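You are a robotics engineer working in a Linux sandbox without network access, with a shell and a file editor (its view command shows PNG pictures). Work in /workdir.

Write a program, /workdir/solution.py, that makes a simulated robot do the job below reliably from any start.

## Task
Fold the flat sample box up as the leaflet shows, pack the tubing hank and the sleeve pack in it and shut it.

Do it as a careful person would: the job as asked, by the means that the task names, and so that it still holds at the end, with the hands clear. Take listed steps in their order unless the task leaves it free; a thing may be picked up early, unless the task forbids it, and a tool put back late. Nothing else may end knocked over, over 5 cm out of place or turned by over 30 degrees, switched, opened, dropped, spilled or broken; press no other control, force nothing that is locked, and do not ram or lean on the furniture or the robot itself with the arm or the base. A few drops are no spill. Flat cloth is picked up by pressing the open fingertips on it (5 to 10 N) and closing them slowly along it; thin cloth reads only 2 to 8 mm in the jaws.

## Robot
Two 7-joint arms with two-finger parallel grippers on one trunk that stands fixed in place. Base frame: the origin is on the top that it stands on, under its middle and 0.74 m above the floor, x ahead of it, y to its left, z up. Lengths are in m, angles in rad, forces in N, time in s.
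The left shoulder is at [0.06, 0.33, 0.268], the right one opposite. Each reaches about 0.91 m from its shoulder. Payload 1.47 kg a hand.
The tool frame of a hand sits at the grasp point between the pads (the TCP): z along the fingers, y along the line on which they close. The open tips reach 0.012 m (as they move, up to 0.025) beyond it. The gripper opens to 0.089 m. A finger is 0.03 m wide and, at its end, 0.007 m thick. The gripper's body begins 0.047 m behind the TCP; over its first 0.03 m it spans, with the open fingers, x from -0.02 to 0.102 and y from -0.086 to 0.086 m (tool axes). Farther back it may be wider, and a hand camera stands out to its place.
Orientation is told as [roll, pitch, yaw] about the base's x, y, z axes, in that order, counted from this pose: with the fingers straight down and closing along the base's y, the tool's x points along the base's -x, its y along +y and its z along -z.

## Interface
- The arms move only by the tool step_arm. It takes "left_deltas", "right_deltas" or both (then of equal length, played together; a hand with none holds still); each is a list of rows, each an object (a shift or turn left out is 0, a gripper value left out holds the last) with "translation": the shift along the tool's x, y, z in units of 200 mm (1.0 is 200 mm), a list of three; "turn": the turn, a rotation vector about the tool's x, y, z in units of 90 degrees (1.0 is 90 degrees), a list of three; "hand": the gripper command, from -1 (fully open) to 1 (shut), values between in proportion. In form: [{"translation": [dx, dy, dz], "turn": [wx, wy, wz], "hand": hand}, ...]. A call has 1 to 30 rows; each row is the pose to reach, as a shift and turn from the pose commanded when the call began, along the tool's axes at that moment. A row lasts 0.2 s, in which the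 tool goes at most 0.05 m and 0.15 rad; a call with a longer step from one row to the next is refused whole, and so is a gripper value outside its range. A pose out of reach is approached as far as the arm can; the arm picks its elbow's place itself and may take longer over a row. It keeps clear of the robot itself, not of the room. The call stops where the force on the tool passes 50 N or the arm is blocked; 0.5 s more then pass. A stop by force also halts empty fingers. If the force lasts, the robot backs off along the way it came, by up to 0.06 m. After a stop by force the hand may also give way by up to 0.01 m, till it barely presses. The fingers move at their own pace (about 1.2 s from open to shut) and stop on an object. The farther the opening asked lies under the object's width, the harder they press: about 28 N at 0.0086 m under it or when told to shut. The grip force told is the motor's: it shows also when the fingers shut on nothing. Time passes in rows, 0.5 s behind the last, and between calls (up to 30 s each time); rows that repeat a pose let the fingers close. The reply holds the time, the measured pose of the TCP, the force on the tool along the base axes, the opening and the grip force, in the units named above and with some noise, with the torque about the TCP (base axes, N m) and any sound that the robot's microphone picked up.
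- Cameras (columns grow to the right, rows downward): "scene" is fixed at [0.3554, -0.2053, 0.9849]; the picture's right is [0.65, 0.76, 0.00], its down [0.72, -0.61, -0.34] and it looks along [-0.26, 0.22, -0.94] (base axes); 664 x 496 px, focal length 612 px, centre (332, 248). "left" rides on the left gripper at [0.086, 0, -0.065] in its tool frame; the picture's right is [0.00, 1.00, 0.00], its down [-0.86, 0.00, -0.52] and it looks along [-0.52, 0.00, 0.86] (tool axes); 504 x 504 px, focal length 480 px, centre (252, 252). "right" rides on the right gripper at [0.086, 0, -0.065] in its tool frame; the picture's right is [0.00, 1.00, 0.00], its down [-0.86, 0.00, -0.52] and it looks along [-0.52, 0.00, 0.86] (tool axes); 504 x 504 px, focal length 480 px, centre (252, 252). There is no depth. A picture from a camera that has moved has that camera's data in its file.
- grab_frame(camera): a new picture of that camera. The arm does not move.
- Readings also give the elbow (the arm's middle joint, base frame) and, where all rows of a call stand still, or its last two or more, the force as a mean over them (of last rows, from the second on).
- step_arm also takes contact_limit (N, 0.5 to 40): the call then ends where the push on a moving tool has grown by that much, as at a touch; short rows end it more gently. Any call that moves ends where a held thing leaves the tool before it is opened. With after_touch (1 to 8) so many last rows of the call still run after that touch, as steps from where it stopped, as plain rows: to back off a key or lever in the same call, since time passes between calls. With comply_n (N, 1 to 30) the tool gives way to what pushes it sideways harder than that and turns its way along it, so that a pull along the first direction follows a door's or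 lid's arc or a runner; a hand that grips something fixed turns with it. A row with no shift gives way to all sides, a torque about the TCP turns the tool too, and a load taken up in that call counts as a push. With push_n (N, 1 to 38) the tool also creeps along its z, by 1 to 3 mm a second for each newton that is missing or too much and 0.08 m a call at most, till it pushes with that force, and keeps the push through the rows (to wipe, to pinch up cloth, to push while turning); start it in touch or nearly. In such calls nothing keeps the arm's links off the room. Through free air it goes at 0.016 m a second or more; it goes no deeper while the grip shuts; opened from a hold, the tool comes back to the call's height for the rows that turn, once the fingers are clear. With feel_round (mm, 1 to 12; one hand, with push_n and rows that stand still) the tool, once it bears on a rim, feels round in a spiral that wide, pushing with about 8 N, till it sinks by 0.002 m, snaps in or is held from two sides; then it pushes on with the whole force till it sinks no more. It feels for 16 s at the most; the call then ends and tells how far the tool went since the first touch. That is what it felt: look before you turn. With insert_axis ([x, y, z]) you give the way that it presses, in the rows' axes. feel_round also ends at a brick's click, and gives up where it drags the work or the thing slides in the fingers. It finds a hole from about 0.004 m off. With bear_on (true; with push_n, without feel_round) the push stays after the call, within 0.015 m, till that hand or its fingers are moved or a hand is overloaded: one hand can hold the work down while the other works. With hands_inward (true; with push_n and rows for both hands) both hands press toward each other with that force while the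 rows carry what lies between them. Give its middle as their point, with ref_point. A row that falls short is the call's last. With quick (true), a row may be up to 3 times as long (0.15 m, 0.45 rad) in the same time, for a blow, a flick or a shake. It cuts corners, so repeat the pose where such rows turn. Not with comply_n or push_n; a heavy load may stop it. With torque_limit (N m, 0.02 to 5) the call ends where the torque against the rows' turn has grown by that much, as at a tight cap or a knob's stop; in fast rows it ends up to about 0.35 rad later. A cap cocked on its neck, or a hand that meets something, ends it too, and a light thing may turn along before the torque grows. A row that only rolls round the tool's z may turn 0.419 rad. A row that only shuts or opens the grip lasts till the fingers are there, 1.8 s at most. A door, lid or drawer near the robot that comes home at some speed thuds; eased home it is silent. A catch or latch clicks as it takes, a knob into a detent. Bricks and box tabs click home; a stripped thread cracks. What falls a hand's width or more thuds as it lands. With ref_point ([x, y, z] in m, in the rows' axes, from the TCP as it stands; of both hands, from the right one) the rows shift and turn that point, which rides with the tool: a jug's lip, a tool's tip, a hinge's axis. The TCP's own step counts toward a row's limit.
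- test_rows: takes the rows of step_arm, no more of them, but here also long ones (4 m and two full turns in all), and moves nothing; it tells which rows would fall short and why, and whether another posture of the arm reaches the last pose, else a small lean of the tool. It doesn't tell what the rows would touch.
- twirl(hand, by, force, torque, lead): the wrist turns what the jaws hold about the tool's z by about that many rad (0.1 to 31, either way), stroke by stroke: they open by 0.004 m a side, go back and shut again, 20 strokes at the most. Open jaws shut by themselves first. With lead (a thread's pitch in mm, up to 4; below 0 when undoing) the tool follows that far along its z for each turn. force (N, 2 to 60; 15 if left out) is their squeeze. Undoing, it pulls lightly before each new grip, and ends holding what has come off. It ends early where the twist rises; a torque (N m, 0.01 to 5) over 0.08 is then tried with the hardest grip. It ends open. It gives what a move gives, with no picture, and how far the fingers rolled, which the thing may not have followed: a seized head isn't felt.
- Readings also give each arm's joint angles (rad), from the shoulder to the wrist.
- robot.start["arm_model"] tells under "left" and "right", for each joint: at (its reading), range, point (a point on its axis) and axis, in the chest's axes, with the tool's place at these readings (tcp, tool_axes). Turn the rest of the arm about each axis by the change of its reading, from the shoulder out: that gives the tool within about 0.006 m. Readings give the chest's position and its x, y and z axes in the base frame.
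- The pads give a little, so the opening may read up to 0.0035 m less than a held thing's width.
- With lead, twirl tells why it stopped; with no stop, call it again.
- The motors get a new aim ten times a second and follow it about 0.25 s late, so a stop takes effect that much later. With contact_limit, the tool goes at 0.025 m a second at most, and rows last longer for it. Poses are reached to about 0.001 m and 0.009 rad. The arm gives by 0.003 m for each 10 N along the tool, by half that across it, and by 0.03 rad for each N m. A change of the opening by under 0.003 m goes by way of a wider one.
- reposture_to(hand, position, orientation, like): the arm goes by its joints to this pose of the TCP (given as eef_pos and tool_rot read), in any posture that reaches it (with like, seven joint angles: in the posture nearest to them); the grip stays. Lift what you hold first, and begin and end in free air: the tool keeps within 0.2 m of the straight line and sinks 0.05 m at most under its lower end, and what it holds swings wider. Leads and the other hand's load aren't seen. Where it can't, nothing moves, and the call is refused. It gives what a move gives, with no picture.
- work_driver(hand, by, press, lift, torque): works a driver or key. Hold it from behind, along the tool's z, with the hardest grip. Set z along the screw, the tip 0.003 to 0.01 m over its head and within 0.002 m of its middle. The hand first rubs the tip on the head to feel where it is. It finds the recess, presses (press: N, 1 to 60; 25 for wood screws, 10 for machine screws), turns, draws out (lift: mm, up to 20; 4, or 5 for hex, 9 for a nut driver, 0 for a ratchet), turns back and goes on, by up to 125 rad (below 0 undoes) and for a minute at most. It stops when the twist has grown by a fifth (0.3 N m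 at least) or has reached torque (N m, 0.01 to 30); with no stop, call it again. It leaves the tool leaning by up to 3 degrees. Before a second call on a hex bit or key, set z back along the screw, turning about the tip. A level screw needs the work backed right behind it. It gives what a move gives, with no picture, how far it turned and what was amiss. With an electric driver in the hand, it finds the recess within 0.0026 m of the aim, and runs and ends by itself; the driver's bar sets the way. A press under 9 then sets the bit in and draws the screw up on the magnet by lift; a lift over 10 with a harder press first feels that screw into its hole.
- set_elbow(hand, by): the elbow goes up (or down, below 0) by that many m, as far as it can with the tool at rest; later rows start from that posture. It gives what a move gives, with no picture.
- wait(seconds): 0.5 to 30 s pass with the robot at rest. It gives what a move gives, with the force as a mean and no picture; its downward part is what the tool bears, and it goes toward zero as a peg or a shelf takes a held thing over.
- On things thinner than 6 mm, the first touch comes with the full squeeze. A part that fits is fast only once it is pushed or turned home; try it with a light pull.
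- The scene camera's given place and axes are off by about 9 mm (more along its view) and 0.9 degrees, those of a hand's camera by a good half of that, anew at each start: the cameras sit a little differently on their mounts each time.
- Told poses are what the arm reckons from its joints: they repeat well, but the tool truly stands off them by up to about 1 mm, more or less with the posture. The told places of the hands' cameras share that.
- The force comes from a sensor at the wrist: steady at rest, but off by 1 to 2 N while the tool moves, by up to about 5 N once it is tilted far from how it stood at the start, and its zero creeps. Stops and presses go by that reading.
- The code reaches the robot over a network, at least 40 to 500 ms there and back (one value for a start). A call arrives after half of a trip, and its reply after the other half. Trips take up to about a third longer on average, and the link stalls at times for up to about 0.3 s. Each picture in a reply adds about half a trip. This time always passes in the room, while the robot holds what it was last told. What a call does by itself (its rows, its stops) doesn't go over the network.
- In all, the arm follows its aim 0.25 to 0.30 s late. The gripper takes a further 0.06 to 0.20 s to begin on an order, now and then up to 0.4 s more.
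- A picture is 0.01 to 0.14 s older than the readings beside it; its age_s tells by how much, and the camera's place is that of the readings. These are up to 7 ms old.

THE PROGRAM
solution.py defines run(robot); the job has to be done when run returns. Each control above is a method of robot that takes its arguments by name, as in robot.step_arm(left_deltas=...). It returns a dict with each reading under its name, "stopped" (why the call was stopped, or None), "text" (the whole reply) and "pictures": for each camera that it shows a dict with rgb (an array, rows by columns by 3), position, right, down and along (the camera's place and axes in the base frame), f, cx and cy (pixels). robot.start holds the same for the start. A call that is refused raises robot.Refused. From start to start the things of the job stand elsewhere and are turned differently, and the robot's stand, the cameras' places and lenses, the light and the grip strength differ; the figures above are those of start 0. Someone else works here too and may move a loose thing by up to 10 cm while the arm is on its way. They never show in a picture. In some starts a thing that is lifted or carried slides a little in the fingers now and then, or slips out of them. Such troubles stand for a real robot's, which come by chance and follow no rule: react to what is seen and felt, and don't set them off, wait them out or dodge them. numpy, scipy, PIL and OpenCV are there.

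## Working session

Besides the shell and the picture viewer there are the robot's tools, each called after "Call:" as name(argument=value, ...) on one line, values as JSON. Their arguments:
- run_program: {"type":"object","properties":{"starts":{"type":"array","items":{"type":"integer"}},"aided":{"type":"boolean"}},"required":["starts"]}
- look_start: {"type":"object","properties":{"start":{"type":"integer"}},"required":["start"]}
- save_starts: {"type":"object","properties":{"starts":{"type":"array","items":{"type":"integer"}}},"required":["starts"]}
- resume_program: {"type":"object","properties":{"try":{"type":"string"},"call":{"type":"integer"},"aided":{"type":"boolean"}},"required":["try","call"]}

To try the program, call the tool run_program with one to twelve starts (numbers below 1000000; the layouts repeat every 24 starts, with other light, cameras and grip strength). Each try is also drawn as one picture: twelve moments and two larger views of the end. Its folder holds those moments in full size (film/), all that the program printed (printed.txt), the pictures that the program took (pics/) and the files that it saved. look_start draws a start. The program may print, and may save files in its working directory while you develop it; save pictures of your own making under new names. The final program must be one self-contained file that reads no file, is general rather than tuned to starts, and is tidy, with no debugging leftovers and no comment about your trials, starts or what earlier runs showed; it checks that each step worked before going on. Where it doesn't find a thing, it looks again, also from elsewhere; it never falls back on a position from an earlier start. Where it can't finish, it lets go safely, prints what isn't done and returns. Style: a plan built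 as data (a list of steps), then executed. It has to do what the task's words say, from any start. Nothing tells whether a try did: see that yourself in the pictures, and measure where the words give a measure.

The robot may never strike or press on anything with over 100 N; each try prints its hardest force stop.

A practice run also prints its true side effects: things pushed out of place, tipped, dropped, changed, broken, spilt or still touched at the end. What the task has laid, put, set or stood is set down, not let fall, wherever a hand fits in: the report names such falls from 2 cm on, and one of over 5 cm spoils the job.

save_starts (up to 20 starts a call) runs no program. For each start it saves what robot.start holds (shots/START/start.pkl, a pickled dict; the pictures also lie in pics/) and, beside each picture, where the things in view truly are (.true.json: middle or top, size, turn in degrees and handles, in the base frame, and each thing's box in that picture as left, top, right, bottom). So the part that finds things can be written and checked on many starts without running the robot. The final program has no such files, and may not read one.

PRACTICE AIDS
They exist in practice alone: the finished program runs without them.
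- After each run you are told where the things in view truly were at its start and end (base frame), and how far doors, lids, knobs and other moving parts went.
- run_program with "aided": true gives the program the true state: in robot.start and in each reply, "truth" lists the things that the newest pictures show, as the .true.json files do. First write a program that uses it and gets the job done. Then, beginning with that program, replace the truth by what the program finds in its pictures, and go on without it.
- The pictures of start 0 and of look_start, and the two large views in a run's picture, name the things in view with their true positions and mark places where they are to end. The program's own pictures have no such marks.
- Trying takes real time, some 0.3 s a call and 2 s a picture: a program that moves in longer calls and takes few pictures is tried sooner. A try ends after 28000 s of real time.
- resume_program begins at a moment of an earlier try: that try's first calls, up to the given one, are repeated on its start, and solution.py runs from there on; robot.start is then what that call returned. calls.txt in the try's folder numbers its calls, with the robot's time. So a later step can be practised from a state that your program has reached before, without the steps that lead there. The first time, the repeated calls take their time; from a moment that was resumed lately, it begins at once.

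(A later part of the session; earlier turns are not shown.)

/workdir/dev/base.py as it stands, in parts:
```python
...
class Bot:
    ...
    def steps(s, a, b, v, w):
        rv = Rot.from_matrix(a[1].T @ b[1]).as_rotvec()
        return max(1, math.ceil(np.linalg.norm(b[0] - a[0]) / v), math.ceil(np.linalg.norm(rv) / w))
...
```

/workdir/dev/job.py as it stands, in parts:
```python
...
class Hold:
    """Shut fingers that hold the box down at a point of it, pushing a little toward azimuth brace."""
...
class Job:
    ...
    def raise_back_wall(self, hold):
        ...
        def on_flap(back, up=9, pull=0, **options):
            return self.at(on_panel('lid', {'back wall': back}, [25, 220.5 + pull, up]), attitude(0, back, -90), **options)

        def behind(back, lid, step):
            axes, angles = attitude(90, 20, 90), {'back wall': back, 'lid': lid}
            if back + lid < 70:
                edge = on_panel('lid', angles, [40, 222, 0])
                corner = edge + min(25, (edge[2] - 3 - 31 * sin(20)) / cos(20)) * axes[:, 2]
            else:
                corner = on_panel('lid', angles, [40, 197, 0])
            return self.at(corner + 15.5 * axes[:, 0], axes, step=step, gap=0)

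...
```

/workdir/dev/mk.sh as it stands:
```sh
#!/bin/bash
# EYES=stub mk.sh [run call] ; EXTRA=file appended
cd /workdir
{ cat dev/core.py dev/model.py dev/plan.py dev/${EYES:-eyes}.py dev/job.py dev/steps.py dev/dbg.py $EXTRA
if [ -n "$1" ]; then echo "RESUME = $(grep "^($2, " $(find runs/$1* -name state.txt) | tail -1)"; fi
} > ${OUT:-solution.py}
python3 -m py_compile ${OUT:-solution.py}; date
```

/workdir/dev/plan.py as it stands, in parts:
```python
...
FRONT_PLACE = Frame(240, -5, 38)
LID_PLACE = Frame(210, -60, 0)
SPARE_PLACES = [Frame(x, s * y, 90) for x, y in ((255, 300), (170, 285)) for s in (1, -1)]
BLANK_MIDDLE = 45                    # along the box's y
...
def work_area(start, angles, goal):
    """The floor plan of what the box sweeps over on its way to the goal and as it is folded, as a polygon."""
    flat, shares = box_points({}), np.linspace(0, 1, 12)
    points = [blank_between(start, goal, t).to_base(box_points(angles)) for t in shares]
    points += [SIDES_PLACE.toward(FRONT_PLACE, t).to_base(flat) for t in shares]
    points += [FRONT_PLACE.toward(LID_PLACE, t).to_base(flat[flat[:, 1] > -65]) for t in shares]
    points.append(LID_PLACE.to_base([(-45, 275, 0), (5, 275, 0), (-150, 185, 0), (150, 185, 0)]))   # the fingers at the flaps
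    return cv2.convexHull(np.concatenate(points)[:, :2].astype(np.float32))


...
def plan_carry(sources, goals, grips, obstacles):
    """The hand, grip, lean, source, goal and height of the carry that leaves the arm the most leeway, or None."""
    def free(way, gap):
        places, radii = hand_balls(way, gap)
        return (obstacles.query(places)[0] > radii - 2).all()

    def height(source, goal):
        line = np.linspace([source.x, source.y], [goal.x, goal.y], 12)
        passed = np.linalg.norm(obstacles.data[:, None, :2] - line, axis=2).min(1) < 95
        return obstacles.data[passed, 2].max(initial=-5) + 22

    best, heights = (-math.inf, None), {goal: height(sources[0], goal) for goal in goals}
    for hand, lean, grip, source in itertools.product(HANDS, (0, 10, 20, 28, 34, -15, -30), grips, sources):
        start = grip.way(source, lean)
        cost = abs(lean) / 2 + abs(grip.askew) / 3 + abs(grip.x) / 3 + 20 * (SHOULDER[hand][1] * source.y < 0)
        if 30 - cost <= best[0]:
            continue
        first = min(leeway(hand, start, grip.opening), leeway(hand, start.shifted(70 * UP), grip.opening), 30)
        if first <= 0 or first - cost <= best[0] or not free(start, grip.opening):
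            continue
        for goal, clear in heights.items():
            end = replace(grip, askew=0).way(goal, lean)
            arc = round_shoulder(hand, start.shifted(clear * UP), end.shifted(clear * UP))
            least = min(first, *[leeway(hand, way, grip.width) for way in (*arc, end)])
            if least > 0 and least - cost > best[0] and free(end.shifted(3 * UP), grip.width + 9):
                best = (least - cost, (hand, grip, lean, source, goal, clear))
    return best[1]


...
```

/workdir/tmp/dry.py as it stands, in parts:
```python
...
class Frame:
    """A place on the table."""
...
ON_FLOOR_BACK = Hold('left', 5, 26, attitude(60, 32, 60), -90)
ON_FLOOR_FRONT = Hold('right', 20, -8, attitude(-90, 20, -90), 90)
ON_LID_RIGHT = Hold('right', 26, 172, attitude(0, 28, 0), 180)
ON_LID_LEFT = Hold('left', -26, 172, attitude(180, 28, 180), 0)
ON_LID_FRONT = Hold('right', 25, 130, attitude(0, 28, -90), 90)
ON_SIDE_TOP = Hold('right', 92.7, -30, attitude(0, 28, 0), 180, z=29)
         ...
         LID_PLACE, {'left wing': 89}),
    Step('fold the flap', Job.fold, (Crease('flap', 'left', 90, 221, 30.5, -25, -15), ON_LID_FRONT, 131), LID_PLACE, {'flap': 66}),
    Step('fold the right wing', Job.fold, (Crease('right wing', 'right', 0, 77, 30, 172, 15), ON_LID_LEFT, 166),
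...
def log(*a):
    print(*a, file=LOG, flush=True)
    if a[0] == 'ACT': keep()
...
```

```bash
cd /workdir && python3 - <<'E'
s=open('dev/plan.py').read()
s=s.replace("LID_PLACE = Frame(210, -60, 0)","LID_PLACE = Frame(208, -60, 0)").replace("[(-45, 275, 0), (5, 275, 0), (-150, 185, 0), (150, 185, 0)]","[(20, 292, 0), (60, 292, 0), (-150, 185, 0), (150, 185, 0)]")
s=s.replace("((255, 300), (170, 285))","((255, 305), (170, 285))")
open('dev/plan.py','w').write(s)
s=open('dev/job.py').read()
s=s.replace("[25, 220.5 + pull, up]","[39, 220.5 + pull, up]").replace("[40, 222, 0]","[54, 222, 0]").replace("[40, 197, 0]","[54, 197, 0]")
open('dev/job.py','w').write(s)
s=open('dev/steps.py').read()
s=s.replace("Hold('right', 20, -8,","Hold('right', 34, -8,").replace("Hold('right', 25, 130,","Hold('right', 39, 130,").replace("221, 30.5, -25, -15","221, 30.5, -39, -15")
open('dev/steps.py','w').write(s)
E
EYES=stub OUT=tmp/dry.py bash dev/mk.sh && python3 dev/fake.py 17 | tail -9 && python3 dev/fake.py 1 3 4 5 6 7 8 9 11 13 14 15 16 19 21 23 | grep -v "fold_ears\|The box is\|  sim" | sed 's/x=0, //; s/width=//; s/opening=//; s/, askew=0//' | cut -c1-90 | paste -sd' ' | sed 's/LAYOUT/\nL/g; s/  */ /g'
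```

```text
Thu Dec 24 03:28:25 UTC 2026
  roll_in                      leeway 17 left [228.  19.   8.] hands 23 leaflet 30
  fold left wing               leeway 16 left [ 77. 112.  -0.] hands 24 leaflet 51
  fold flap                    leeway 16 left [247. 215.  -0.] hands 32 leaflet 99
  fold right wing              leeway 15 left [182. 112.  35.] hands 24 leaflet 17
  raise_back_wall              leeway 8 left [262. 175.   8.] hands 19 leaflet 95
  pack tubing hank             leeway 31 left [254. 315.   6.] hands 101 leaflet 142
  pack sleeve pack             leeway 40 right [ 255. -305.    5.] hands 133 leaflet 133
  shut_lid                     leeway 63 left [218. -76.  39.] hands 9 leaflet 24
  sim 706 pics 80 cpu 3

L 1 left (y=0, cam=90, 70, 88) 10 -26 270 17 right (y=30.5, cam=0, 22, 37) 20 0 -90 64 left (y=0, cam=90, 70, 88) 10 270 90 150 
L 3 left (y=0, cam=90, 70, 88) 28 223 270 17 right (y=30.5, cam=0, 22, 37) 20 0 -90 64 left (y=0, cam=90, 70, 88) 10 270 90 150 
L 4 left (y=0, cam=90, 70, 88) 10 -92 270 17 right (y=30.5, cam=0, 22, 37) 0 240 -50 64 left (y=0, cam=90, 70, 88) 10 270 90 150 
L 5 left (y=0, cam=90, 70, 88) 20 245 270 17 right (y=30.5, cam=0, 22, 37) 20 0 -90 64 left (y=0, cam=90, 70, 88) 10 270 90 150 
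L 6 left (y=0, cam=0, 40, 64) 28 -71 270 17 right (y=30.5, cam=0, 22, 37) 0 0 -50 64 left (y=0, cam=90, 70, 88) 10 270 90 150 
L 7 left (y=0, cam=90, 70, 88) 10 213 270 17 right (y=30.5, cam=0, 22, 37) 20 0 -90 64 left (y=0, cam=90, 70, 88) 10 270 90 150 
L 8 left (y=0, cam=90, 70, 88) 10 -159 270 17 right (y=30.5, cam=180, 22, 37) 20 180 -90 64 left (y=0, cam=90, 70, 88) 10 270 90 150 
L 9 left (y=0, cam=90, 70, 88) 28 -135 270 17 right (y=30.5, cam=0, 22, 37) 28 0 -50 64 left (y=0, cam=90, 70, 88) 10 270 90 150 
L 11 left (y=0, cam=0, 40, 64) 28 286 270 17 right (y=30.5, cam=0, 22, 37) -15 240 -50 64 left (y=0, cam=90, 70, 88) 10 270 90 150 
L 13 left (y=0, cam=90, 70, 88) 10 -36 270 17 right (y=30.5, cam=0, 22, 37) -15 220 -50 64 left (y=0, cam=90, 70, 88) 10 270 90 150 
L 14 left (y=0, cam=90, 70, 88) 28 -170 270 17 right (y=30.5, cam=0, 22, 37) 10 0 -50 64 left (y=0, cam=90, 70, 88) 10 270 90 150 
L 15 left (y=0, cam=90, 70, 88) 20 -140 270 17 right (y=30.5, cam=0, 22, 37) 20 0 -90 64 left (y=0, cam=90, 70, 88) 10 270 90 150 
L 16 left (y=0, cam=90, 70, 88) 10 292 270 17 right (y=30.5, cam=0, 22, 37) -15 220 -50 64 left (y=0, cam=90, 70, 88) 10 270 90 150 
L 19 left (y=0, cam=90, 70, 88) 28 -126 270 17 right (y=30.5, cam=0, 22, 37) 20 340 -90 64 left (y=0, cam=90, 70, 88) 10 270 90 150 
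L 21 left (y=0, cam=90, 70, 88) 10 -131 270 17 right (y=30.5, cam=180, 22, 37) -15 320 -90 64 left (y=0, cam=90, 70, 88) 10 270 90 150 
L 23 left (y=0, cam=90, 70, 88) 10 229 270 17 right (y=30.5, cam=0, 22, 37) 20 0 -90 64 left (y=0, cam=90, 70, 88) 10 270 90 150
```

```bash
cd /workdir && EYES=stub bash dev/mk.sh && cat > dev/sum.sh <<'E'
#!/bin/bash
# sum.sh [run] : one line of events per start
python3 - "$@" <<'P'
import sys,glob,re,os
n=sys.argv[1] if len(sys.argv)>1 else sorted(os.listdir('/workdir/runs'))[-1][:3]
for d in sorted(glob.glob(f'/workdir/runs/{n}_*')):
    last={}; L=open(d+'/log.txt').read().split('\n'); out=[]; no=''
    for l in L:
        m=re.match(r'#(\d+)',l); no=m.group(0) if m else no
        if l.startswith('ACT'): out.append('|'+''.join(w[:2] for w in re.split('[ _]',l[4:]))[:8]+no)
        elif ' SEE ' in l:
            kv=dict(re.findall(r'([A-Z]+)=(-?\d+)',l)); ch={k:v for k,v in kv.items() if abs(int(v)-int(last.get(k,0)))>2}; last.update(ch)
            b=re.search(r'box=\[ *(\S+) +(\S+?) *\] (\S+) t(\S+)',l); off=b and max(abs(float(x)) for x in b.groups())>1.6
            out.append(''.join(f'{k}{v}' for k,v in ch.items())+(f'({float(b[1]):.0f},{float(b[2]):.0f},{float(b[3]):.0f}'+(f',t{b[4]})' if float(b[4]) else ')') if off else ''))
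        elif re.search('thud|crack|out of reach|passed its|blocked|NOTE (?!carry|hold|refused)',l): out.append(no+' '+re.search('(heard|out of reach|passed its|blocked|NOTE).{0,100}|$',l)[0])
    print(d[-11:],' '.join(o for o in out if o),'| refused',sum('NOTE refused' in l for l in L),'END',re.findall(r'#\d+ (\d+s)','\n'.join(L))[-1:],open(d+'/printed.txt').read()[-40:].strip())
P
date
E
```

```text
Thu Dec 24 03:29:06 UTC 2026
```

Call:
run_program(starts=[17,18,10,5,7,12], aided=true)

```text
start 17: the program ran to its end; ended at 977 s after 494 calls; force stops 0; side effects: none; picture: runs/074_start17/film.png
truly, at the start (base frame, m): flat sample box middle [0.126, 0.09, 0.002], turned -87.0 degrees; tubing hank middle [0.228, 0.33, 0.009], turned -44.0 degrees; flat sample box inside top [0.128, 0.09, 0.003], turned -87.0 degrees; sleeve pack middle [0.039, -0.151, 0.013], turned 166.0 degrees; leaflet middle [0.514, 0.07, 0.133], turned -84.0 degrees; flat sample box lid flap middle [0.362, 0.101, 0.002], turned to 0.0 degrees (shut 90.0, open 0.0); flat sample box right lid wing middle [0.295, 0.007, 0.002], turned to 0.0 degrees (shut 90.0, open 0.0); flat sample box lid middle [0.288, 0.098, 0.002], turned to -0.0 degrees (shut 90.0, open 0.0); flat sample box left lid wing middle [0.286, 0.189, 0.002], turned to 0.0 degrees (shut 90.0, open 0.0); flat sample box back wall middle [0.21, 0.094, 0.002], turned to -0.0 degrees (shut 90.0, open 0.0); flat sample box right back ear middle [0.214, -0.007, 0.002], turned to 0.0 degrees (shut 90.0, open 0.0); flat sample box left back ear middle [0.204, 0.195, 0.002], turned to 0.0 degrees (shut 90.0, open 0.0); flat sample box right side middle [0.131, -0.011, 0.002], turned to 0.0 degrees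 (shut 90.0, open 0.0); flat sample box left side middle [0.121, 0.191, 0.002], turned to 0.0 degrees (shut 90.0, open 0.0)
truly, at the end (base frame, m): flat sample box middle [0.209, -0.062, 0.002], turned -1.0 degrees; tubing hank middle [0.228, 0.33, 0.009], turned -44.0 degrees; flat sample box inside top [0.209, -0.061, 0.003], turned -1.0 degrees; sleeve pack middle [0.254, -0.305, 0.013], turned 90.0 degrees; flat sample box wall top middle [0.208, -0.123, 0.041], turned to 83.7 degrees (shut 90.0, open 0.0); flat sample box right front ear middle [0.265, -0.124, 0.021], turned to 89.5 degrees (shut 90.0, open 0.0); flat sample box right lid wing middle [0.291, 0.101, 0.019], turned to 83.6 degrees (shut 90.0, open 0.0); flat sample box inner wall middle [0.208, -0.119, 0.022], turned to 95.1 degrees (shut 90.0, open 0.0); flat sample box right side middle [0.291, -0.064, 0.021], turned to 89.3 degrees (shut 90.0, open 0.0); flat sample box front wall middle [0.208, -0.127, 0.021], turned to 89.2 degrees (shut 90.0, open 0.0); flat sample box lid flap middle [0.214, 0.172, 0.009], turned to 26.8 degrees (shut 90.0, open 0.0); flat sample box lid middle [0.212, 0.1, 0.005], turned to -9.9 degrees (shut 90.0, open 0.0); flat sample box left front ear middle [0.15, -0.122, 0.022], turned to 89.5 degrees (shut 90.0, open 0.0); flat sample box right back ear middle [0.27, -0.002, 0.021], turned to 88.4 degrees (shut 90.0, open 0.0); flat sample box left lid wing middle [0.135, 0.104, 0.019], turned to 87.8 degrees (shut 90.0, open 0.0); flat sample box back wall middle [0.211, 0.021, 0.004], turned to 7.9 degrees (shut 90.0, open 0.0)
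truly, parts that move: flat sample box lid flap turns from 90 (shut) to 0 (open) degrees: 0 at the start, 0 to 128.3 on the way, 26.8 at the end; flat sample box right lid wing turns from 90 (shut) to 0 (open) degrees: 0 at the start, 0 to 157.6 on the way, 83.6 at the end; flat sample box lid turns from 90 (shut) to 0 (open) degrees: -0 at the start, -9.9 to 3.6 on the way, -9.9 at the end; flat sample box left lid wing turns from 90 (shut) to 0 (open) degrees: 0 at the start, -0.1 to 164.1 on the way, 87.8 at the end; flat sample box back wall turns from 90 (shut) to 0 (open) degrees: -0 at the start, -0.2 to 13.4 on the way, 7.9 at the end; flat sample box right back ear turns from 90 (shut) to 0 (open) degrees: 0 at the start, -69.2 to 115.7 on the way, 88.4 at the end; flat sample box left back ear turns from 90 (shut) to 0 (open) degrees: 0 at the start, -68.5 to 115.2 on the way, 89.2 at the end; flat sample box right side turns from 90 (shut) to 0 (open) degrees: 0 at the start, -0.1 to 157.8 on the way, 89.3 at the end
Stopped, as four attempts did not do it. Not done: raise the back wall; pack the tubing hank; pack the sleeve pack; shut the lid.

start 18: the program ran to its end; ended at 967 s after 490 calls; force stops 4, the hardest at 55 N; side effects: none; picture: runs/074_start18/film.png
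truly, at the start (base frame, m): flat sample box middle [0.15, 0.052, 0.002], turned -95.0 degrees; tubing hank middle [0.245, 0.287, 0.009], turned 144.0 degrees; flat sample box inside top [0.151, 0.052, 0.003], turned -95.0 degrees; sleeve pack middle [0.313, -0.115, 0.013], turned -118.0 degrees; flat sample box right lid wing middle [0.305, -0.055, 0.002], turned to 0.0 degrees (shut 90.0, open 0.0); flat sample box lid flap middle [0.385, 0.029, 0.002], turned to 0.0 degrees (shut 90.0, open 0.0); leaflet middle [0.509, 0.149, 0.133], turned -85.0 degrees; flat sample box lid middle [0.311, 0.036, 0.002], turned to -0.0 degrees (shut 90.0, open 0.0); flat sample box right back ear middle [0.223, -0.056, 0.002], turned to 0.0 degrees (shut 90.0, open 0.0); flat sample box back wall middle [0.233, 0.044, 0.002], turned to -0.0 degrees (shut 90.0, open 0.0); flat sample box left lid wing middle [0.322, 0.127, 0.002], turned to 0.0 degrees (shut 90.0, open 0.0); flat sample box right side middle [0.14, -0.049, 0.002], turned to 0.0 degrees (shut 90.0, open 0.0); flat sample box left back ear middle [0.242, 0.144, 0.002], turned to 0.0 degrees (shut 90.0, open 0.0)
truly, at the end (base frame, m): flat sample box middle [0.206, -0.121, 0.002], turned 0.0 degrees; tubing hank middle [0.181, -0.12, 0.012], turned 132.0 degrees; flat sample box inside top [0.206, -0.12, 0.003], turned 0.0 degrees; sleeve pack middle [0.251, -0.119, 0.016], turned 90.0 degrees; flat sample box lid flap middle [0.205, 0.001, 0.151], turned to 67.1 degrees (shut 90.0, open 0.0); flat sample box right lid wing middle [0.285, -0.021, 0.093], turned to 78.3 degrees (shut 90.0, open 0.0); flat sample box lid middle [0.205, -0.01, 0.085], turned to 21.3 degrees (shut 90.0, open 0.0); flat sample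 box left lid wing middle [0.128, -0.023, 0.093], turned to 86.7 degrees (shut 90.0, open 0.0); flat sample box right side middle [0.288, -0.121, 0.021], turned to 88.2 degrees (shut 90.0, open 0.0); flat sample box right back ear middle [0.266, -0.06, 0.022], turned to 89.3 degrees (shut 90.0, open 0.0); flat sample box wall top middle [0.207, -0.182, 0.041], turned to 82.7 degrees (shut 90.0, open 0.0); flat sample box right front ear middle [0.265, -0.182, 0.022], turned to 89.8 degrees (shut 90.0, open 0.0); flat sample box back wall middle [0.206, -0.044, 0.016], turned to 47.6 degrees (shut 90.0, open 0.0); flat sample box inner wall middle [0.207, -0.179, 0.022], turned to 96.1 degrees (shut 90.0, open 0.0); flat sample box left back ear middle [0.146, -0.061, 0.021], turned to 89.3 degrees (shut 90.0, open 0.0); flat sample box front wall middle [0.207, -0.186, 0.021], turned to 89.3 degrees (shut 90.0, open 0.0)
truly, parts that move: flat sample box right lid wing turns from 90 (shut) to 0 (open) degrees: 0 at the start, 0 to 156.9 on the way, 78.3 at the end; flat sample box lid flap turns from 90 (shut) to 0 (open) degrees: 0 at the start, 0 to 128.3 on the way, 67.1 at the end; flat sample box lid turns from 90 (shut) to 0 (open) degrees: -0 at the start, -3.6 to 44.3 on the way, 21.3 at the end; flat sample box right back ear turns from 90 (shut) to 0 (open) degrees: 0 at the start, -71 to 116.3 on the way, 89.3 at the end; flat sample box back wall turns from 90 (shut) to 0 (open) degrees: -0 at the start, -0.2 to 90.7 on the way, 47.6 at the end; flat sample box left lid wing turns from 90 (shut) to 0 (open) degrees: 0 at the start, 0 to 161.6 on the way, 86.7 at the end; flat sample box right side turns from 90 (shut) to 0 (open) degrees: 0 at the start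, -0.1 to 158.4 on the way, 88.2 at the end; flat sample box left back ear turns from 90 (shut) to 0 (open) degrees: 0 at the start, -70.9 to 115.6 on the way, 89.3 at the end
move_box: a move fell short: stopped in row 27 (left hand): the force on the tool passed its limit at 50 N (the readings are from after the stop); the commanded pose is now the measured one
move_box: a move fell short: stopped in row 30 (left hand): the force on the tool passed its limit at 50 N (the readings are from after the stop); the commanded pose is now the measured one
raise_back_wall: a move fell short: stopped in row 4 (left hand): the force on the tool passed its limit at 50 N (the readings are from after the stop); the commanded pose is now the measured one
shut_lid: a move fell short: stopped in row 18 (left hand): the force on the tool passed its limit at 55 N (the readings are from after the stop); the commanded pose is now the measured one
Stopped, as a move fell short: out of reach. Not done: shut the lid.

start 10: the program ran to its end; ended at 295 s after 246 calls; force stops 0; side effects: none; picture: runs/074_start10/film.png
truly, at the start (base frame, m): flat sample box middle [0.175, -0.083, 0.002], turned 82.0 degrees; tubing hank middle [0.257, -0.316, 0.009], turned 44.0 degrees; flat sample box inside top [0.174, -0.083, 0.003], turned 82.0 degrees; sleeve pack middle [0.023, 0.104, 0.013], turned -99.0 degrees; flat sample box inner wall middle [0.303, -0.101, 0.002], turned to 0.0 degrees (shut 90.0, open 0.0); flat sample box wall top middle [0.281, -0.098, 0.002], turned to -0.0 degrees (shut 90.0, open 0.0); flat sample box right front ear middle [0.274, 0.005, 0.002], turned to -0.0 degrees (shut 90.0, open 0.0); flat sample box front wall middle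 [0.258, -0.095, 0.002], turned to -0.0 degrees (shut 90.0, open 0.0); flat sample box left front ear middle [0.245, -0.195, 0.002], turned to -0.0 degrees (shut 90.0, open 0.0); flat sample box right side middle [0.19, 0.017, 0.002], turned to 0.0 degrees (shut 90.0, open 0.0); flat sample box left side middle [0.161, -0.183, 0.002], turned to 0.0 degrees (shut 90.0, open 0.0); flat sample box right back ear middle [0.108, 0.029, 0.002], turned to 0.0 degrees (shut 90.0, open 0.0); flat sample box back wall middle [0.092, -0.071, 0.002], turned to -0.0 degrees (shut 90.0, open 0.0); flat sample box left back ear middle [0.079, -0.171, 0.002], turned to 0.0 degrees (shut 90.0, open 0.0)
truly, at the end (base frame, m): flat sample box middle [0.175, -0.083, 0.002], turned 82.0 degrees; tubing hank middle [0.257, -0.316, 0.009], turned 44.0 degrees; flat sample box inside top [0.174, -0.083, 0.003], turned 82.0 degrees; sleeve pack middle [0.023, 0.104, 0.013], turned -99.0 degrees; flat sample box wall top middle [0.281, -0.098, 0.002], turned to -0.0 degrees (shut 90.0, open 0.0); flat sample box front wall middle [0.258, -0.095, 0.002], turned to -0.0 degrees (shut 90.0, open 0.0); flat sample box inner wall middle [0.303, -0.101, 0.002], turned to 0.0 degrees (shut 90.0, open 0.0); flat sample box left front ear middle [0.245, -0.195, 0.002], turned to -0.0 degrees (shut 90.0, open 0.0); flat sample box right front ear middle [0.274, 0.005, 0.002], turned to -0.0 degrees (shut 90.0, open 0.0); flat sample box left side middle [0.161, -0.183, 0.002], turned to 0.0 degrees (shut 90.0, open 0.0); flat sample box right side middle [0.19, 0.017, 0.002], turned to 0.0 degrees (shut 90.0, open 0.0); flat sample box back wall middle [0.092, -0.071, 0.002], turned to -0.0 degrees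 (shut 90.0, open 0.0); flat sample box right back ear middle [0.108, 0.029, 0.002], turned to 0.0 degrees (shut 90.0, open 0.0); flat sample box left back ear middle [0.079, -0.171, 0.002], turned to 0.0 degrees (shut 90.0, open 0.0); flat sample box right lid wing middle [0.025, 0.031, 0.002], turned to 0.0 degrees (shut 90.0, open 0.0); flat sample box lid middle [0.015, -0.06, 0.002], turned to -0.0 degrees (shut 90.0, open 0.0)
truly, parts that move: flat sample box inner wall turns from 90 (shut) to 0 (open) degrees: 0 at the start, 0 to 0 on the way, 0 at the end; flat sample box wall top turns from 90 (shut) to 0 (open) degrees: -0 at the start, -0 to -0 on the way, -0 at the end; flat sample box right front ear turns from 90 (shut) to 0 (open) degrees: -0 at the start, -0 to -0 on the way, -0 at the end; flat sample box front wall turns from 90 (shut) to 0 (open) degrees: -0 at the start, -0 to -0 on the way, -0 at the end; flat sample box left front ear turns from 90 (shut) to 0 (open) degrees: -0 at the start, -0 to -0 on the way, -0 at the end; flat sample box right side turns from 90 (shut) to 0 (open) degrees: 0 at the start, 0 to 0 on the way, 0 at the end; flat sample box left side turns from 90 (shut) to 0 (open) degrees: 0 at the start, 0 to 0 on the way, 0 at the end; flat sample box right back ear turns from 90 (shut) to 0 (open) degrees: 0 at the start, 0 to 0 on the way, 0 at the end
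put_aside: the arms found no way there
put_aside: the arms found no way there
put_aside: the arms found no way there
put_aside: the arms found no way there
put_aside: the arms found no way there
put_aside: the arms found no way there
put_aside: the arms found no way there
put_aside: the arms found no way there
put_aside: the arms found no way there
put_aside: the arms found no way there
put_aside: the arms found no way there
put_aside: the arms found no way there
put_aside: the arms found no way there
put_aside: the arms found no way there
Stopped, as the box could not be brought to where the hands can work on it. Not done: raise the right side; raise the left side; fold the right ears in; fold the left ears in; raise the front wall; roll the inner wall in; fold the left wing; fold the flap; fold the right wing; raise the back wall; pack the tubing hank; pack the sleeve pack; shut the lid.

start 5: the program ran to its end; ended at 927 s after 412 calls; force stops 0; side effects: none; picture: runs/074_start5/film.png
truly, at the start (base frame, m): flat sample box middle [0.159, -0.019, 0.002], turned 99.0 degrees; tubing hank middle [0.196, -0.301, 0.009], turned -92.0 degrees; flat sample box inside top [0.158, -0.019, 0.003], turned 99.0 degrees; sleeve pack middle [0.106, 0.161, 0.013], turned 65.0 degrees; flat sample box inner wall middle [0.287, 0.001, 0.002], turned to 0.0 degrees (shut 90.0, open 0.0); flat sample box wall top middle [0.265, -0.002, 0.002], turned to -0.0 degrees (shut 90.0, open 0.0); flat sample box right front ear middle [0.227, 0.094, 0.002], turned to -0.0 degrees (shut 90.0, open 0.0); flat sample box front wall middle [0.242, -0.006, 0.002], turned to -0.0 degrees (shut 90.0, open 0.0); flat sample box left front ear middle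 [0.259, -0.106, 0.002], turned to -0.0 degrees (shut 90.0, open 0.0)
truly, at the end (base frame, m): flat sample box middle [0.209, -0.062, 0.002], turned -1.0 degrees; tubing hank middle [0.196, -0.301, 0.009], turned -92.0 degrees; flat sample box inside top [0.209, -0.06, 0.003], turned -1.0 degrees; sleeve pack middle [0.255, 0.305, 0.013], turned 90.0 degrees; flat sample box wall top middle [0.208, -0.123, 0.041], turned to 81.9 degrees (shut 90.0, open 0.0); flat sample box right front ear middle [0.265, -0.123, 0.021], turned to 89.5 degrees (shut 90.0, open 0.0); flat sample box right lid wing middle [0.289, 0.103, 0.019], turned to 83.8 degrees (shut 90.0, open 0.0); flat sample box inner wall middle [0.208, -0.119, 0.022], turned to 97.0 degrees (shut 90.0, open 0.0); flat sample box front wall middle [0.208, -0.126, 0.021], turned to 89.3 degrees (shut 90.0, open 0.0); flat sample box right side middle [0.29, -0.062, 0.021], turned to 89.9 degrees (shut 90.0, open 0.0); flat sample box lid flap middle [0.211, 0.173, 0.009], turned to 27.9 degrees (shut 90.0, open 0.0); flat sample box lid middle [0.21, 0.1, 0.005], turned to -9.5 degrees (shut 90.0, open 0.0); flat sample box left front ear middle [0.15, -0.122, 0.022], turned to 89.5 degrees (shut 90.0, open 0.0); flat sample box right back ear middle [0.268, -0.001, 0.021], turned to 88.5 degrees (shut 90.0, open 0.0); flat sample box left lid wing middle [0.132, 0.104, 0.019], turned to 86.8 degrees (shut 90.0, open 0.0); flat sample box back wall middle [0.209, 0.022, 0.004], turned to 7.5 degrees (shut 90.0, open 0.0)
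truly, parts that move: flat sample box inner wall turns from 90 (shut) to 0 (open) degrees: 0 at the start, -0.2 to 108.5 on the way, 97 at the end; flat sample box wall top turns from 90 (shut) to 0 (open) degrees: -0 at the start, -0 to 100 on the way, 81.9 at the end; flat sample box right front ear turns from 90 (shut) to 0 (open) degrees: -0 at the start, -69.6 to 148 on the way, 89.5 at the end; flat sample box front wall turns from 90 (shut) to 0 (open) degrees: -0 at the start, -0.2 to 90.6 on the way, 89.3 at the end; flat sample box left front ear turns from 90 (shut) to 0 (open) degrees: -0 at the start, -65.9 to 147.5 on the way, 89.5 at the end; flat sample box right side turns from 90 (shut) to 0 (open) degrees: 0 at the start, -0.1 to 157.9 on the way, 89.9 at the end; flat sample box right back ear turns from 90 (shut) to 0 (open) degrees: 0 at the start, -69.5 to 113.9 on the way, 88.5 at the end; flat sample box left side turns from 90 (shut) to 0 (open) degrees: 0 at the start, 0 to 156.8 on the way, 88.4 at the end
Stopped, as four attempts did not do it. Not done: raise the back wall; pack the tubing hank; pack the sleeve pack; shut the lid.

start 7: the program ran to its end; ended at 860 s after 450 calls; force stops 4, the hardest at 50 N; side effects: none; picture: runs/074_start7/film.png
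truly, at the start (base frame, m): flat sample box middle [0.161, -0.041, 0.002], turned 82.0 degrees; tubing hank middle [0.185, -0.273, 0.009], turned -148.0 degrees; flat sample box inside top [0.159, -0.041, 0.003], turned 82.0 degrees; sleeve pack middle [0.218, 0.22, 0.013], turned 33.0 degrees; flat sample box right front ear middle [0.26, 0.046, 0.002], turned to -0.0 degrees (shut 90.0, open 0.0); flat sample box inner wall middle [0.289, -0.06, 0.002], turned to 0.0 degrees (shut 90.0, open 0.0); flat sample box left front ear middle [0.23, -0.153, 0.002], turned to -0.0 degrees (shut 90.0, open 0.0); flat sample box wall top middle [0.267, -0.057, 0.002], turned to -0.0 degrees (shut 90.0, open 0.0); flat sample box front wall middle [0.244, -0.053, 0.002], turned to -0.0 degrees (shut 90.0, open 0.0); flat sample box right side middle [0.176, 0.059, 0.002], turned to 0.0 degrees (shut 90.0, open 0.0); flat sample box left side middle [0.146, -0.141, 0.002], turned to 0.0 degrees (shut 90.0, open 0.0)
truly, at the end (base frame, m): flat sample box middle [0.209, -0.059, 0.002], turned 0.0 degrees; tubing hank middle [0.185, -0.273, 0.009], turned -148.0 degrees; flat sample box inside top [0.209, -0.057, 0.003], turned 0.0 degrees; sleeve pack middle [0.254, 0.305, 0.013], turned 90.0 degrees; flat sample box wall top middle [0.209, -0.12, 0.041], turned to 83.6 degrees (shut 90.0, open 0.0); flat sample box right lid wing middle [0.287, 0.104, 0.026], turned to 84.6 degrees (shut 90.0, open 0.0); flat sample box right front ear middle [0.266, -0.12, 0.021], turned to 89.5 degrees (shut 90.0, open 0.0); flat sample box inner wall middle [0.209, -0.116, 0.022], turned to 95.3 degrees (shut 90.0, open 0.0); flat sample box front wall middle [0.209, -0.123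, 0.021], turned to 89.2 degrees (shut 90.0, open 0.0); flat sample box right side middle [0.29, -0.059, 0.021], turned to 89.2 degrees (shut 90.0, open 0.0); flat sample box lid flap middle [0.209, 0.175, 0.024], turned to 26.3 degrees (shut 90.0, open 0.0); flat sample box lid middle [0.209, 0.103, 0.011], turned to -2.4 degrees (shut 90.0, open 0.0); flat sample box left front ear middle [0.151, -0.12, 0.022], turned to 89.5 degrees (shut 90.0, open 0.0); flat sample box right back ear middle [0.268, 0.002, 0.021], turned to 88.4 degrees (shut 90.0, open 0.0); flat sample box left lid wing middle [0.131, 0.104, 0.026], turned to 86.9 degrees (shut 90.0, open 0.0); flat sample box back wall middle [0.209, 0.025, 0.004], turned to 7.2 degrees (shut 90.0, open 0.0)
truly, parts that move: flat sample box right front ear turns from 90 (shut) to 0 (open) degrees: -0 at the start, -70.5 to 145.8 on the way, 89.5 at the end; flat sample box inner wall turns from 90 (shut) to 0 (open) degrees: 0 at the start, 0 to 108.6 on the way, 95.3 at the end; flat sample box left front ear turns from 90 (shut) to 0 (open) degrees: -0 at the start, -68.4 to 146.8 on the way, 89.5 at the end; flat sample box wall top turns from 90 (shut) to 0 (open) degrees: -0 at the start, -0 to 98.4 on the way, 83.6 at the end; flat sample box front wall turns from 90 (shut) to 0 (open) degrees: -0 at the start, -0.2 to 90.7 on the way, 89.2 at the end; flat sample box right side turns from 90 (shut) to 0 (open) degrees: 0 at the start, 0 to 158.2 on the way, 89.2 at the end; flat sample box left side turns from 90 (shut) to 0 (open) degrees: 0 at the start, 0 to 157.5 on the way, 88.5 at the end; flat sample box right back ear turns from 90 (shut) to 0 (open) degrees: 0 at the start, -70.4 to 114.4 on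 the way, 88.4 at the end
move_box: a move fell short: stopped in row 12 (right hand): the force on the tool passed its limit at 50 N (the readings are from after the stop); the commanded pose is now the measured one
move_box: a move fell short: stopped in row 10 (right hand): the force on the tool passed its limit at 50 N (the readings are from after the stop); the commanded pose is now the measured one
raise_back_wall: a move fell short: stopped in row 4 (right hand): the force on the tool passed its limit at 50 N (the readings are from after the stop); the commanded pose is now the measured one
raise_back_wall: a move fell short: stopped in row 4 (left hand): the force on the tool passed its limit at 50 N (the readings are from after the stop); the commanded pose is now the measured one
Stopped, as four attempts did not do it. Not done: raise the back wall; pack the tubing hank; pack the sleeve pack; shut the lid.

start 12: the program ran to its end; ended at 903 s after 467 calls; force stops 4, the hardest at 50 N; side effects: none; picture: runs/074_start12/film.png
truly, at the start (base frame, m): flat sample box middle [0.132, -0.105, 0.002], turned 96.0 degrees; tubing hank middle [0.223, -0.302, 0.009], turned 38.0 degrees; flat sample box inside top [0.13, -0.105, 0.003], turned 96.0 degrees; sleeve pack middle [0.119, 0.106, 0.013], turned 82.0 degrees; flat sample box inner wall middle [0.26, -0.09, 0.002], turned to 0.0 degrees (shut 90.0, open 0.0); flat sample box wall top middle [0.238, -0.093, 0.002], turned to -0.0 degrees (shut 90.0, open 0.0); flat sample box front wall middle [0.215, -0.095, 0.002], turned to -0.0 degrees (shut 90.0, open 0.0); flat sample box right front ear middle [0.205, 0.005, 0.002], turned to -0.0 degrees (shut 90.0, open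 0.0); flat sample box left front ear middle [0.227, -0.195, 0.002], turned to -0.0 degrees (shut 90.0, open 0.0); flat sample box right side middle [0.12, -0.004, 0.002], turned to 0.0 degrees (shut 90.0, open 0.0); flat sample box left side middle [0.143, -0.205, 0.002], turned to 0.0 degrees (shut 90.0, open 0.0)
truly, at the end (base frame, m): flat sample box middle [0.208, -0.13, 0.002], turned 3.0 degrees; tubing hank middle [0.182, -0.129, 0.012], turned 112.0 degrees; flat sample box inside top [0.208, -0.128, 0.003], turned 3.0 degrees; sleeve pack middle [0.256, -0.125, 0.016], turned -86.0 degrees; flat sample box lid flap middle [0.201, -0.006, 0.15], turned to 66.9 degrees (shut 90.0, open 0.0); flat sample box right lid wing middle [0.281, -0.025, 0.093], turned to 79.9 degrees (shut 90.0, open 0.0); flat sample box lid middle [0.201, -0.018, 0.085], turned to 20.9 degrees (shut 90.0, open 0.0); flat sample box left lid wing middle [0.125, -0.035, 0.093], turned to 87.1 degrees (shut 90.0, open 0.0); flat sample box right side middle [0.29, -0.125, 0.021], turned to 88.4 degrees (shut 90.0, open 0.0); flat sample box right back ear middle [0.264, -0.066, 0.021], turned to 89.4 degrees (shut 90.0, open 0.0); flat sample box wall top middle [0.212, -0.191, 0.041], turned to 85.1 degrees (shut 90.0, open 0.0); flat sample box right front ear middle [0.27, -0.187, 0.022], turned to 89.8 degrees (shut 90.0, open 0.0); flat sample box back wall middle [0.204, -0.053, 0.016], turned to 47.2 degrees (shut 90.0, open 0.0); flat sample box left back ear middle [0.145, -0.073, 0.021], turned to 89.4 degrees (shut 90.0, open 0.0); flat sample box inner wall middle [0.212, -0.187, 0.022], turned to 93.8 degrees (shut 90.0, open 0.0); flat sample box front wall middle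 [0.212, -0.194, 0.021], turned to 89.2 degrees (shut 90.0, open 0.0)
truly, parts that move: flat sample box inner wall turns from 90 (shut) to 0 (open) degrees: 0 at the start, 0 to 108.5 on the way, 93.8 at the end; flat sample box wall top turns from 90 (shut) to 0 (open) degrees: -0 at the start, -0 to 99.7 on the way, 85.1 at the end; flat sample box front wall turns from 90 (shut) to 0 (open) degrees: -0 at the start, -0.1 to 90.8 on the way, 89.2 at the end; flat sample box right front ear turns from 90 (shut) to 0 (open) degrees: -0 at the start, -69 to 145.9 on the way, 89.8 at the end; flat sample box left front ear turns from 90 (shut) to 0 (open) degrees: -0 at the start, -68 to 144.5 on the way, 89.5 at the end; flat sample box right side turns from 90 (shut) to 0 (open) degrees: 0 at the start, -0.1 to 157.7 on the way, 88.4 at the end; flat sample box left side turns from 90 (shut) to 0 (open) degrees: 0 at the start, 0 to 157.5 on the way, 88.6 at the end; flat sample box left back ear turns from 90 (shut) to 0 (open) degrees: 0 at the start, -68 to 115.6 on the way, 89.4 at the end
move_box: a move fell short: stopped in row 7 (right hand): the force on the tool passed its limit at 50 N (the readings are from after the stop); the commanded pose is now the measured one
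fold: a move fell short: stopped in row 9 (left hand): the force on the tool passed its limit at 50 N (the readings are from after the stop); the commanded pose is now the measured one
raise_back_wall: a move fell short: stopped in row 4 (left hand): the force on the tool passed its limit at 50 N (the readings are from after the stop); the commanded pose is now the measured one
shut_lid: a move fell short: stopped in row 18 (left hand): the force on the tool passed its limit at 50 N (the readings are from after the stop); the commanded pose is now the measured one
Stopped, as a move fell short: out of reach. Not done: shut the lid.
```

```bash
cd /workdir && bash dev/sum.sh | cut -c1-1300; grep -m3 refused runs/074_start10/log.txt
```

```text
074_start10 |su |puasslpa#22 #33 NOTE put_aside the arms found no way there |puasslpa#38 #49 NOTE put_aside the arms found no way there |puasslpa#54 #65 NOTE put_aside the arms found no way there |puasslpa#70 #81 NOTE put_aside the arms found no way there |puasslpa#86 #97 NOTE put_aside the arms found no way there |puasslpa#102 #113 NOTE put_aside the arms found no way there |puasslpa#118 #129 NOTE put_aside the arms found no way there |puasslpa#134 #145 NOTE put_aside the arms found no way there |puasslpa#150 #161 NOTE put_aside the arms found no way there |puasslpa#166 #177 NOTE put_aside the arms found no way there |puasslpa#182 #193 NOTE put_aside the arms found no way there |puasslpa#198 #209 NOTE put_aside the arms found no way there |puasslpa#214 #225 NOTE put_aside the arms found no way there |puasslpa#230 #241 NOTE put_aside the arms found no way there #246 NOTE STOPPED raise the right side the box could not be brought to where the hands can work on it | refused 56 END ['294s'] nk; pack the sleeve pack; shut the lid.
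074_start12 |su |puasslpa#22 |mobo#45 (-6,5,1) |mobo#62 #75 passed its limit at 50 N (the readings are from after the stop); the commanded pose is now the measured one #75 NOTE move_box a move fell short: stopped in row 7 (right hand): the force on the tool passed its limit a (-39,41,2) |mobo#81 (-5,4,0) |forisi#98 #109 passed its limit at 50 N (the readings are from after the stop); the commanded pose is now the measured one #109 NOTE fold a move fell short: stopped in row 9 (left hand): the force on the tool passed its limit at 50  |forisi#115 RBE-33RFE-33RS86 |folesi#141 LBE-31LFE-31LS86 |foea#167 RBE90RFE90(2,0,0) |foea#186 LBE90LFE89 |mobo#205 |rafrwawa#220 FW41IW3WT51 |roin#249 FW89IW93LS89RS89WT86 |mobo#275 |folewi#290 LW87 |fofl#315 FLAP67 |foriwi#339 RW85 |rabawa#364 #378 passed its limit at 50 N (the readings are from after the stop); the commanded pose is now the measured one #378 NOTE raise_back_wall a move fell short: stopped in row 4 (left hand): the force on the tool passed its l BW7FLAP64 |rabawa#384 BW37FLAP67 |patuha#405 |paslpa#430 |shli#455 #466 passed its limit at 50 N (the readings are from after the stop); the commanded pose is now the measured one #466 NOTE shut_lid a move fell short: stopped in row 18 (left hand): the force on the tool passed its limit a 
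074_start17 |su |puasslpa#22 |mobo#45 (-5,2,-4) |mobo#61 (-6,0,-5) |mobo#77 (-8,2,-5) |mobo#93 (-20,14,-16) |mobo#110 (-6,2,-9) |mobo#127 (-1,3,-5) |mobo#143 |forisi#159 RBE-33RFE-33RS86 |folesi#185 LBE-32LFE-32LS86 |foea#211 RBE89RFE89 |foea#230 LBE90LFE90 |mobo#249 |rafrwawa#264 FW40IW3WT49 |roin#294 FW89IW95WT84 |mobo#319 |folewi#334 LW88 |fofl#359 FLAP66RS90 |foriwi#384 RW84 |rabawa#408 BW9FLAP29LID-10(1,-2,-1) |rabawa#429 |rabawa#451 |rabawa#472 #494 NOTE STOPPED raise the back wall four attempts did not do it | refused 0 END ['977s'] nk; pack the sleeve pack; shut the lid.
074_start18 |su |puasslpa#22 |mobo#45 (4,-1,4) |mobo#60 (1,0,4) |mobo#75 (5,-1,3) |mobo#90 #100 passed its limit at 50 N (the readings are from after the stop); the commanded pose is now the measured one #100 NOTE move_box a move fell short: stopped in row 27 (left hand): the force on the tool passed its limit a (44,19,40) |mobo#106 #115 passed its limit at 50 N (the readings are from after the stop); the commanded pose is now the measured one #115 NOTE move_box a move fell short: stopped in row 30 (left hand): the force on the tool passed its limit a (17,15,15) |mobo#121 (3,1,3) |forisi#137 RBE-34RFE-34RS87 |folesi#163 LBE-34LFE-34LS87 |foea#189 RBE89RFE89 |foea#208 LBE89LFE90 |mobo#227 |rafrwawa#242 FW41IW4WT50 |roin#270 FW89IW96WT82 |mobo#296 (-2,1,0) |folewi#311 LW87 |fofl#337 FLAP67RS90 |foriwi#362 RW84 |rabawa#387 #401 passed its limit at 50 N (the readings are from after the stop); the commanded pose is now the measured one #401 NOTE raise_back_wall a move fell short: stopped in row 4 (left hand): the force on the tool passed its l FLAP64 |rabawa#407 BW37FLAP67 |patuha#428 |paslpa#453 |shli#478 #489 passed its limit at 55 N (the readings are from after the stop); the commanded pose is now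 the measured one #489 NOTE shut_lid a move fell short: stopped in row 18 (left hand):
/074_start5 |su |puasslpa#22 |mobo#45 (-3,9,2) |mobo#61 (-0,2,1) |forisi#77 RBE-34RFE-34RS87 |folesi#102 LBE-31LFE-31LS87 |foea#128 RBE90RFE90 |foea#147 LBE89LFE90 |mobo#166 (0,2,0) |rafrwawa#181 FW41WT52 |roin#209 FW89IW97WT82 |mobo#236 |folewi#251 LW87 |fofl#277 FLAP67RS90 |foriwi#302 RW84 |rabawa#328 BW8FLAP31LID-9(1,-3,0) |rabawa#349 |rabawa#370 |rabawa#391 FLAP28 #412 NOTE STOPPED raise the back wall four attempts did not do it | refused 0 END ['926s'] nk; pack the sleeve pack; shut the lid.
/074_start7 |su |puasslpa#22 |mobo#45 #58 passed its limit at 50 N (the readings are from after the stop); the commanded pose is now the measured one #58 NOTE move_box a move fell short: stopped in row 12 (right hand): the force on the tool passed its limit  (-31,62,-6) |mobo#64 #77 passed its limit at 50 N (the readings are from after the stop); the commanded pose is now the measured one #77 NOTE move_box a move fell short: stopped in row 10 (right hand): the force on the tool passed its limit  (-21,42,-5) |mobo#83 (-4,4,-2) |forisi#99 RBE-33RFE-33RS86 |folesi#125 LBE-32LFE-32LS86 |foea#151 RBE89RFE89 |foea#170 LBE89LFE90 |mobo#189 |rafrwawa#204 FW40IW5WT50 |roin#235 FW89IW95WT84 |mobo#260 |folewi#275 LW87 |fofl#301 FLAP65RS89 |foriwi#326 RW85 |rabawa#351 #365 passed its limit at 50 N (the readings are from after the stop); the commanded pose is now the measured one #365 NOTE raise_back_wall a move fell short: stopped in row 4 (right hand): the force on the tool passed its  BW6FLAP47(0,-6,-1) |rabawa#371 #385 passed its limit at 50 N (the readings are from after the stop); the commanded pose is now the measured one #385 NOTE raise_back_wall a move fell short: stopped in row 4 (left hand): the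 force on the tool passed its l FLAP57 |rabawa#391 FLAP27(-1,-4,-1) |mobo#413 |rabawa#42
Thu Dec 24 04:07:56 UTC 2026
NOTE refused right it found no way there; nothing moved
NOTE refused right it found no way there; nothing moved
NOTE refused right it found no way there; nothing moved
```

```bash
cd /workdir && sh() { echo "== $1"; awk -v a=$2 -v b=$3 '{n=substr($1,2)+0} n>=a&&n<=b' runs/074_start$1/log.txt | sed 's/the force on the tool passed.*//' | cut -c1-190; }; sh 12 71 75; sh 7 54 58; sh 18 97 100; sh 12 105 109; sh 12 376 378; sh 12 462 466; sh 17 420 425
```

```text
== 12
#71 108s | l [100.8 34.5 2.4] e[-1.4 -1. 3.1] F[1.1 1.2 9.2] g0.0 | r [-99.8 -0.2 2.8] e[2. -1.7 1.9] F[-0.6 -0. 7.8] g0.0
#72 109s | l [100.8 34.5 2.5] e[-1.7 -1.4 2.8] F[-1.3 -1. 4.9] g0.0
#73 110s | l [100.8 34.5 2.4] e[-1.4 -1.1 2.9] F[1.2 1.3 9.3] g0.0
#74 112s | l [100.8 34.6 2.5] e[-1.6 -1.3 2.8] F[-1.2 -0.8 4.8] g0.0
#75 114s | l [61.4 79.9 2.7] e[-41. 44. 3.] F[0.4 0.4 1.5] g0.0 | r [-138.7 36.8 2.9] e[-36.7 35.3 2. ] F[-1.1 0.2 3.2] g0.0 stopped in row 7 (right hand): 
== 7
#54 78s | r [-100.8 -34.7 2.9] e[1.6 -0.3 3.2] F[-2.1 -2.1 8.3] g0.0
#55 79s | r [-100.9 -34.7 2.9] e[2.2 0. 3. ] F[0.8 2.4 7.9] g0.0
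#56 80s | r [-100.9 -34.8 3. ] e[2. -0.4 3. ] F[1.8 1.5 4.7] g0.0
#57 82s | r [-101. -34.8 2.9] e[1.7 -0.5 3.2] F[-0.3 -1.6 7.3] g0.0
#58 84s | l [74.9 86.1 2.6] e[-27.9 50.4 2.6] F[1.1 -0.1 1.8] g0.0 | r [-134.1 36.  2.8] e[-31.5 70. 3.1] F[-0.3 0.4 2.5] g0.0 stopped in row 12 (right hand): 
== 18
#97 161s | l [100.9 -34.5 2.9] e[-0.1 0.5 0.9] F[0.4 -1.1 3.6] g0.0 | r [-55.3 194.5 2.6] e[-0.3 -0.5 0.6] F[-0.2 0.9 2.1] g0.0
#98 162s | l [101. -34.5 2.8] e[-0.6 2.2 2.3] F[-0.6 0.5 4.9] g0.0 | r [-55.1 194.5 2.6] e[-1. -2.1 2.6] F[-1.8 -0.5 4. ] g0.0
#99 163s | r [-55.2 194.5 2.5] e[-0.8 -2.2 3.2] F[0.9 0.7 7.9] g0.0
#100 169s | l [138.1 28.3 2.9] e[4.7 15.5 2.4] F[-0.5 1. 1.9] g0.0 | r [-118. 143.9 3. ] e[-11.6 -15.9 3.7] F[-0.5 0.1 1.6] g0.0 stopped in row 27 (left hand): 
== 12
#105 162s | r [-25.4 19. 10.4] e[0.6 -1. 2.6] F[-0.7 0.7 5.7] g0.0
#106 164s | r [-25.3 19. 9.9] e[2.3 -4.8 10.1] F[-5.6 0.9 28. ] g0.0
#107 165s | r [-25.2 18.8 9.8] e[2.4 -6.1 11.7] F[-7.3 -0.3 33.3] g0.0
#108 168s | l [143.5 20. 3.1] e[-0.7 0. 0.6] F[-0.1 -0.2 -0.1] g0.0
#109 170s | l [139.5 20. -0.4] e[-0.7 0. 3.6] F[0.4 -0. 1.5] g0.0 stopped in row 9 (left hand): 
== 12
#376 725s | l [39. 214.9 52.6] e[0. -0.3 -0. ] F[0. 0.3 0. ] g36.0
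#377 729s | l [54.1 241.8 93.5] e[0.1 0.3 0.2] F[0.1 0.2 0. ] g0.0
#378 731s | l [56.9 240.4 26.5] e[2.9 137.3 -100.4] F[-0.1 1.7 3.2] g0.0 stopped in row 4 (left hand): 
== 12
#462 886s | r [92.9 -29.4 35.3] e[0.2 0.6 2.1] F[0.2 -0.5 6.3] g0.0
#463 888s | r [92.5 -29.4 35. ] e[4.4 3.5 8.9] F[3.7 0.7 19.2] g0.0
#464 890s | r [92.4 -29.3 34.9] e[4.9 4.3 11.3] F[3. 1.1 24.2] g0.0
#465 896s | l [9.2 -21.3 115. ] e[-0.8 -0.4 -0.1] F[0.2 1.5 0.5] g76.5
#466 900s | l [8.6 -36.5 79.7] e[-1.4 -12.7 29.6] F[-0.4 0.3 -0.4] g88.8 stopped in row 18 (left hand): 
== 17
#420 798s | l [38.9 214.4 52.7] e[-0.1 -0.9 0.1] F[-0.3 0.2 0.2] g35.9
#421 802s | l [53.6 241. 92.5] e[-0.4 -0.5 -0.8] F[-0.4 -0.3 0. ] g0.0
#422 809s | l [53.6 102.1 126.9] e[-0.4 -1. -0. ] F[-0.3 -0.1 -0.1] g0.0
#423 814s | l [53.9 236.9 50.5] e[-0.1 -0.7 0.1] F[-0.3 -0.2 0.1] g0.0
#424 817s | l [53.5 237.4 139.4] e[-0.4 0.4 -0.6] F[-0.4 0.1 -0.1] g0.0 | r [34.4 -11.1 140.1] e[-0.4 -0.5 0.1] F[-0.2 0.1 0.4] g0.0
#425 818s | r [65.9 -66.5 266.5] e[0. 0. 0.] F[0.4 -0.4 0.4] g0.0
```

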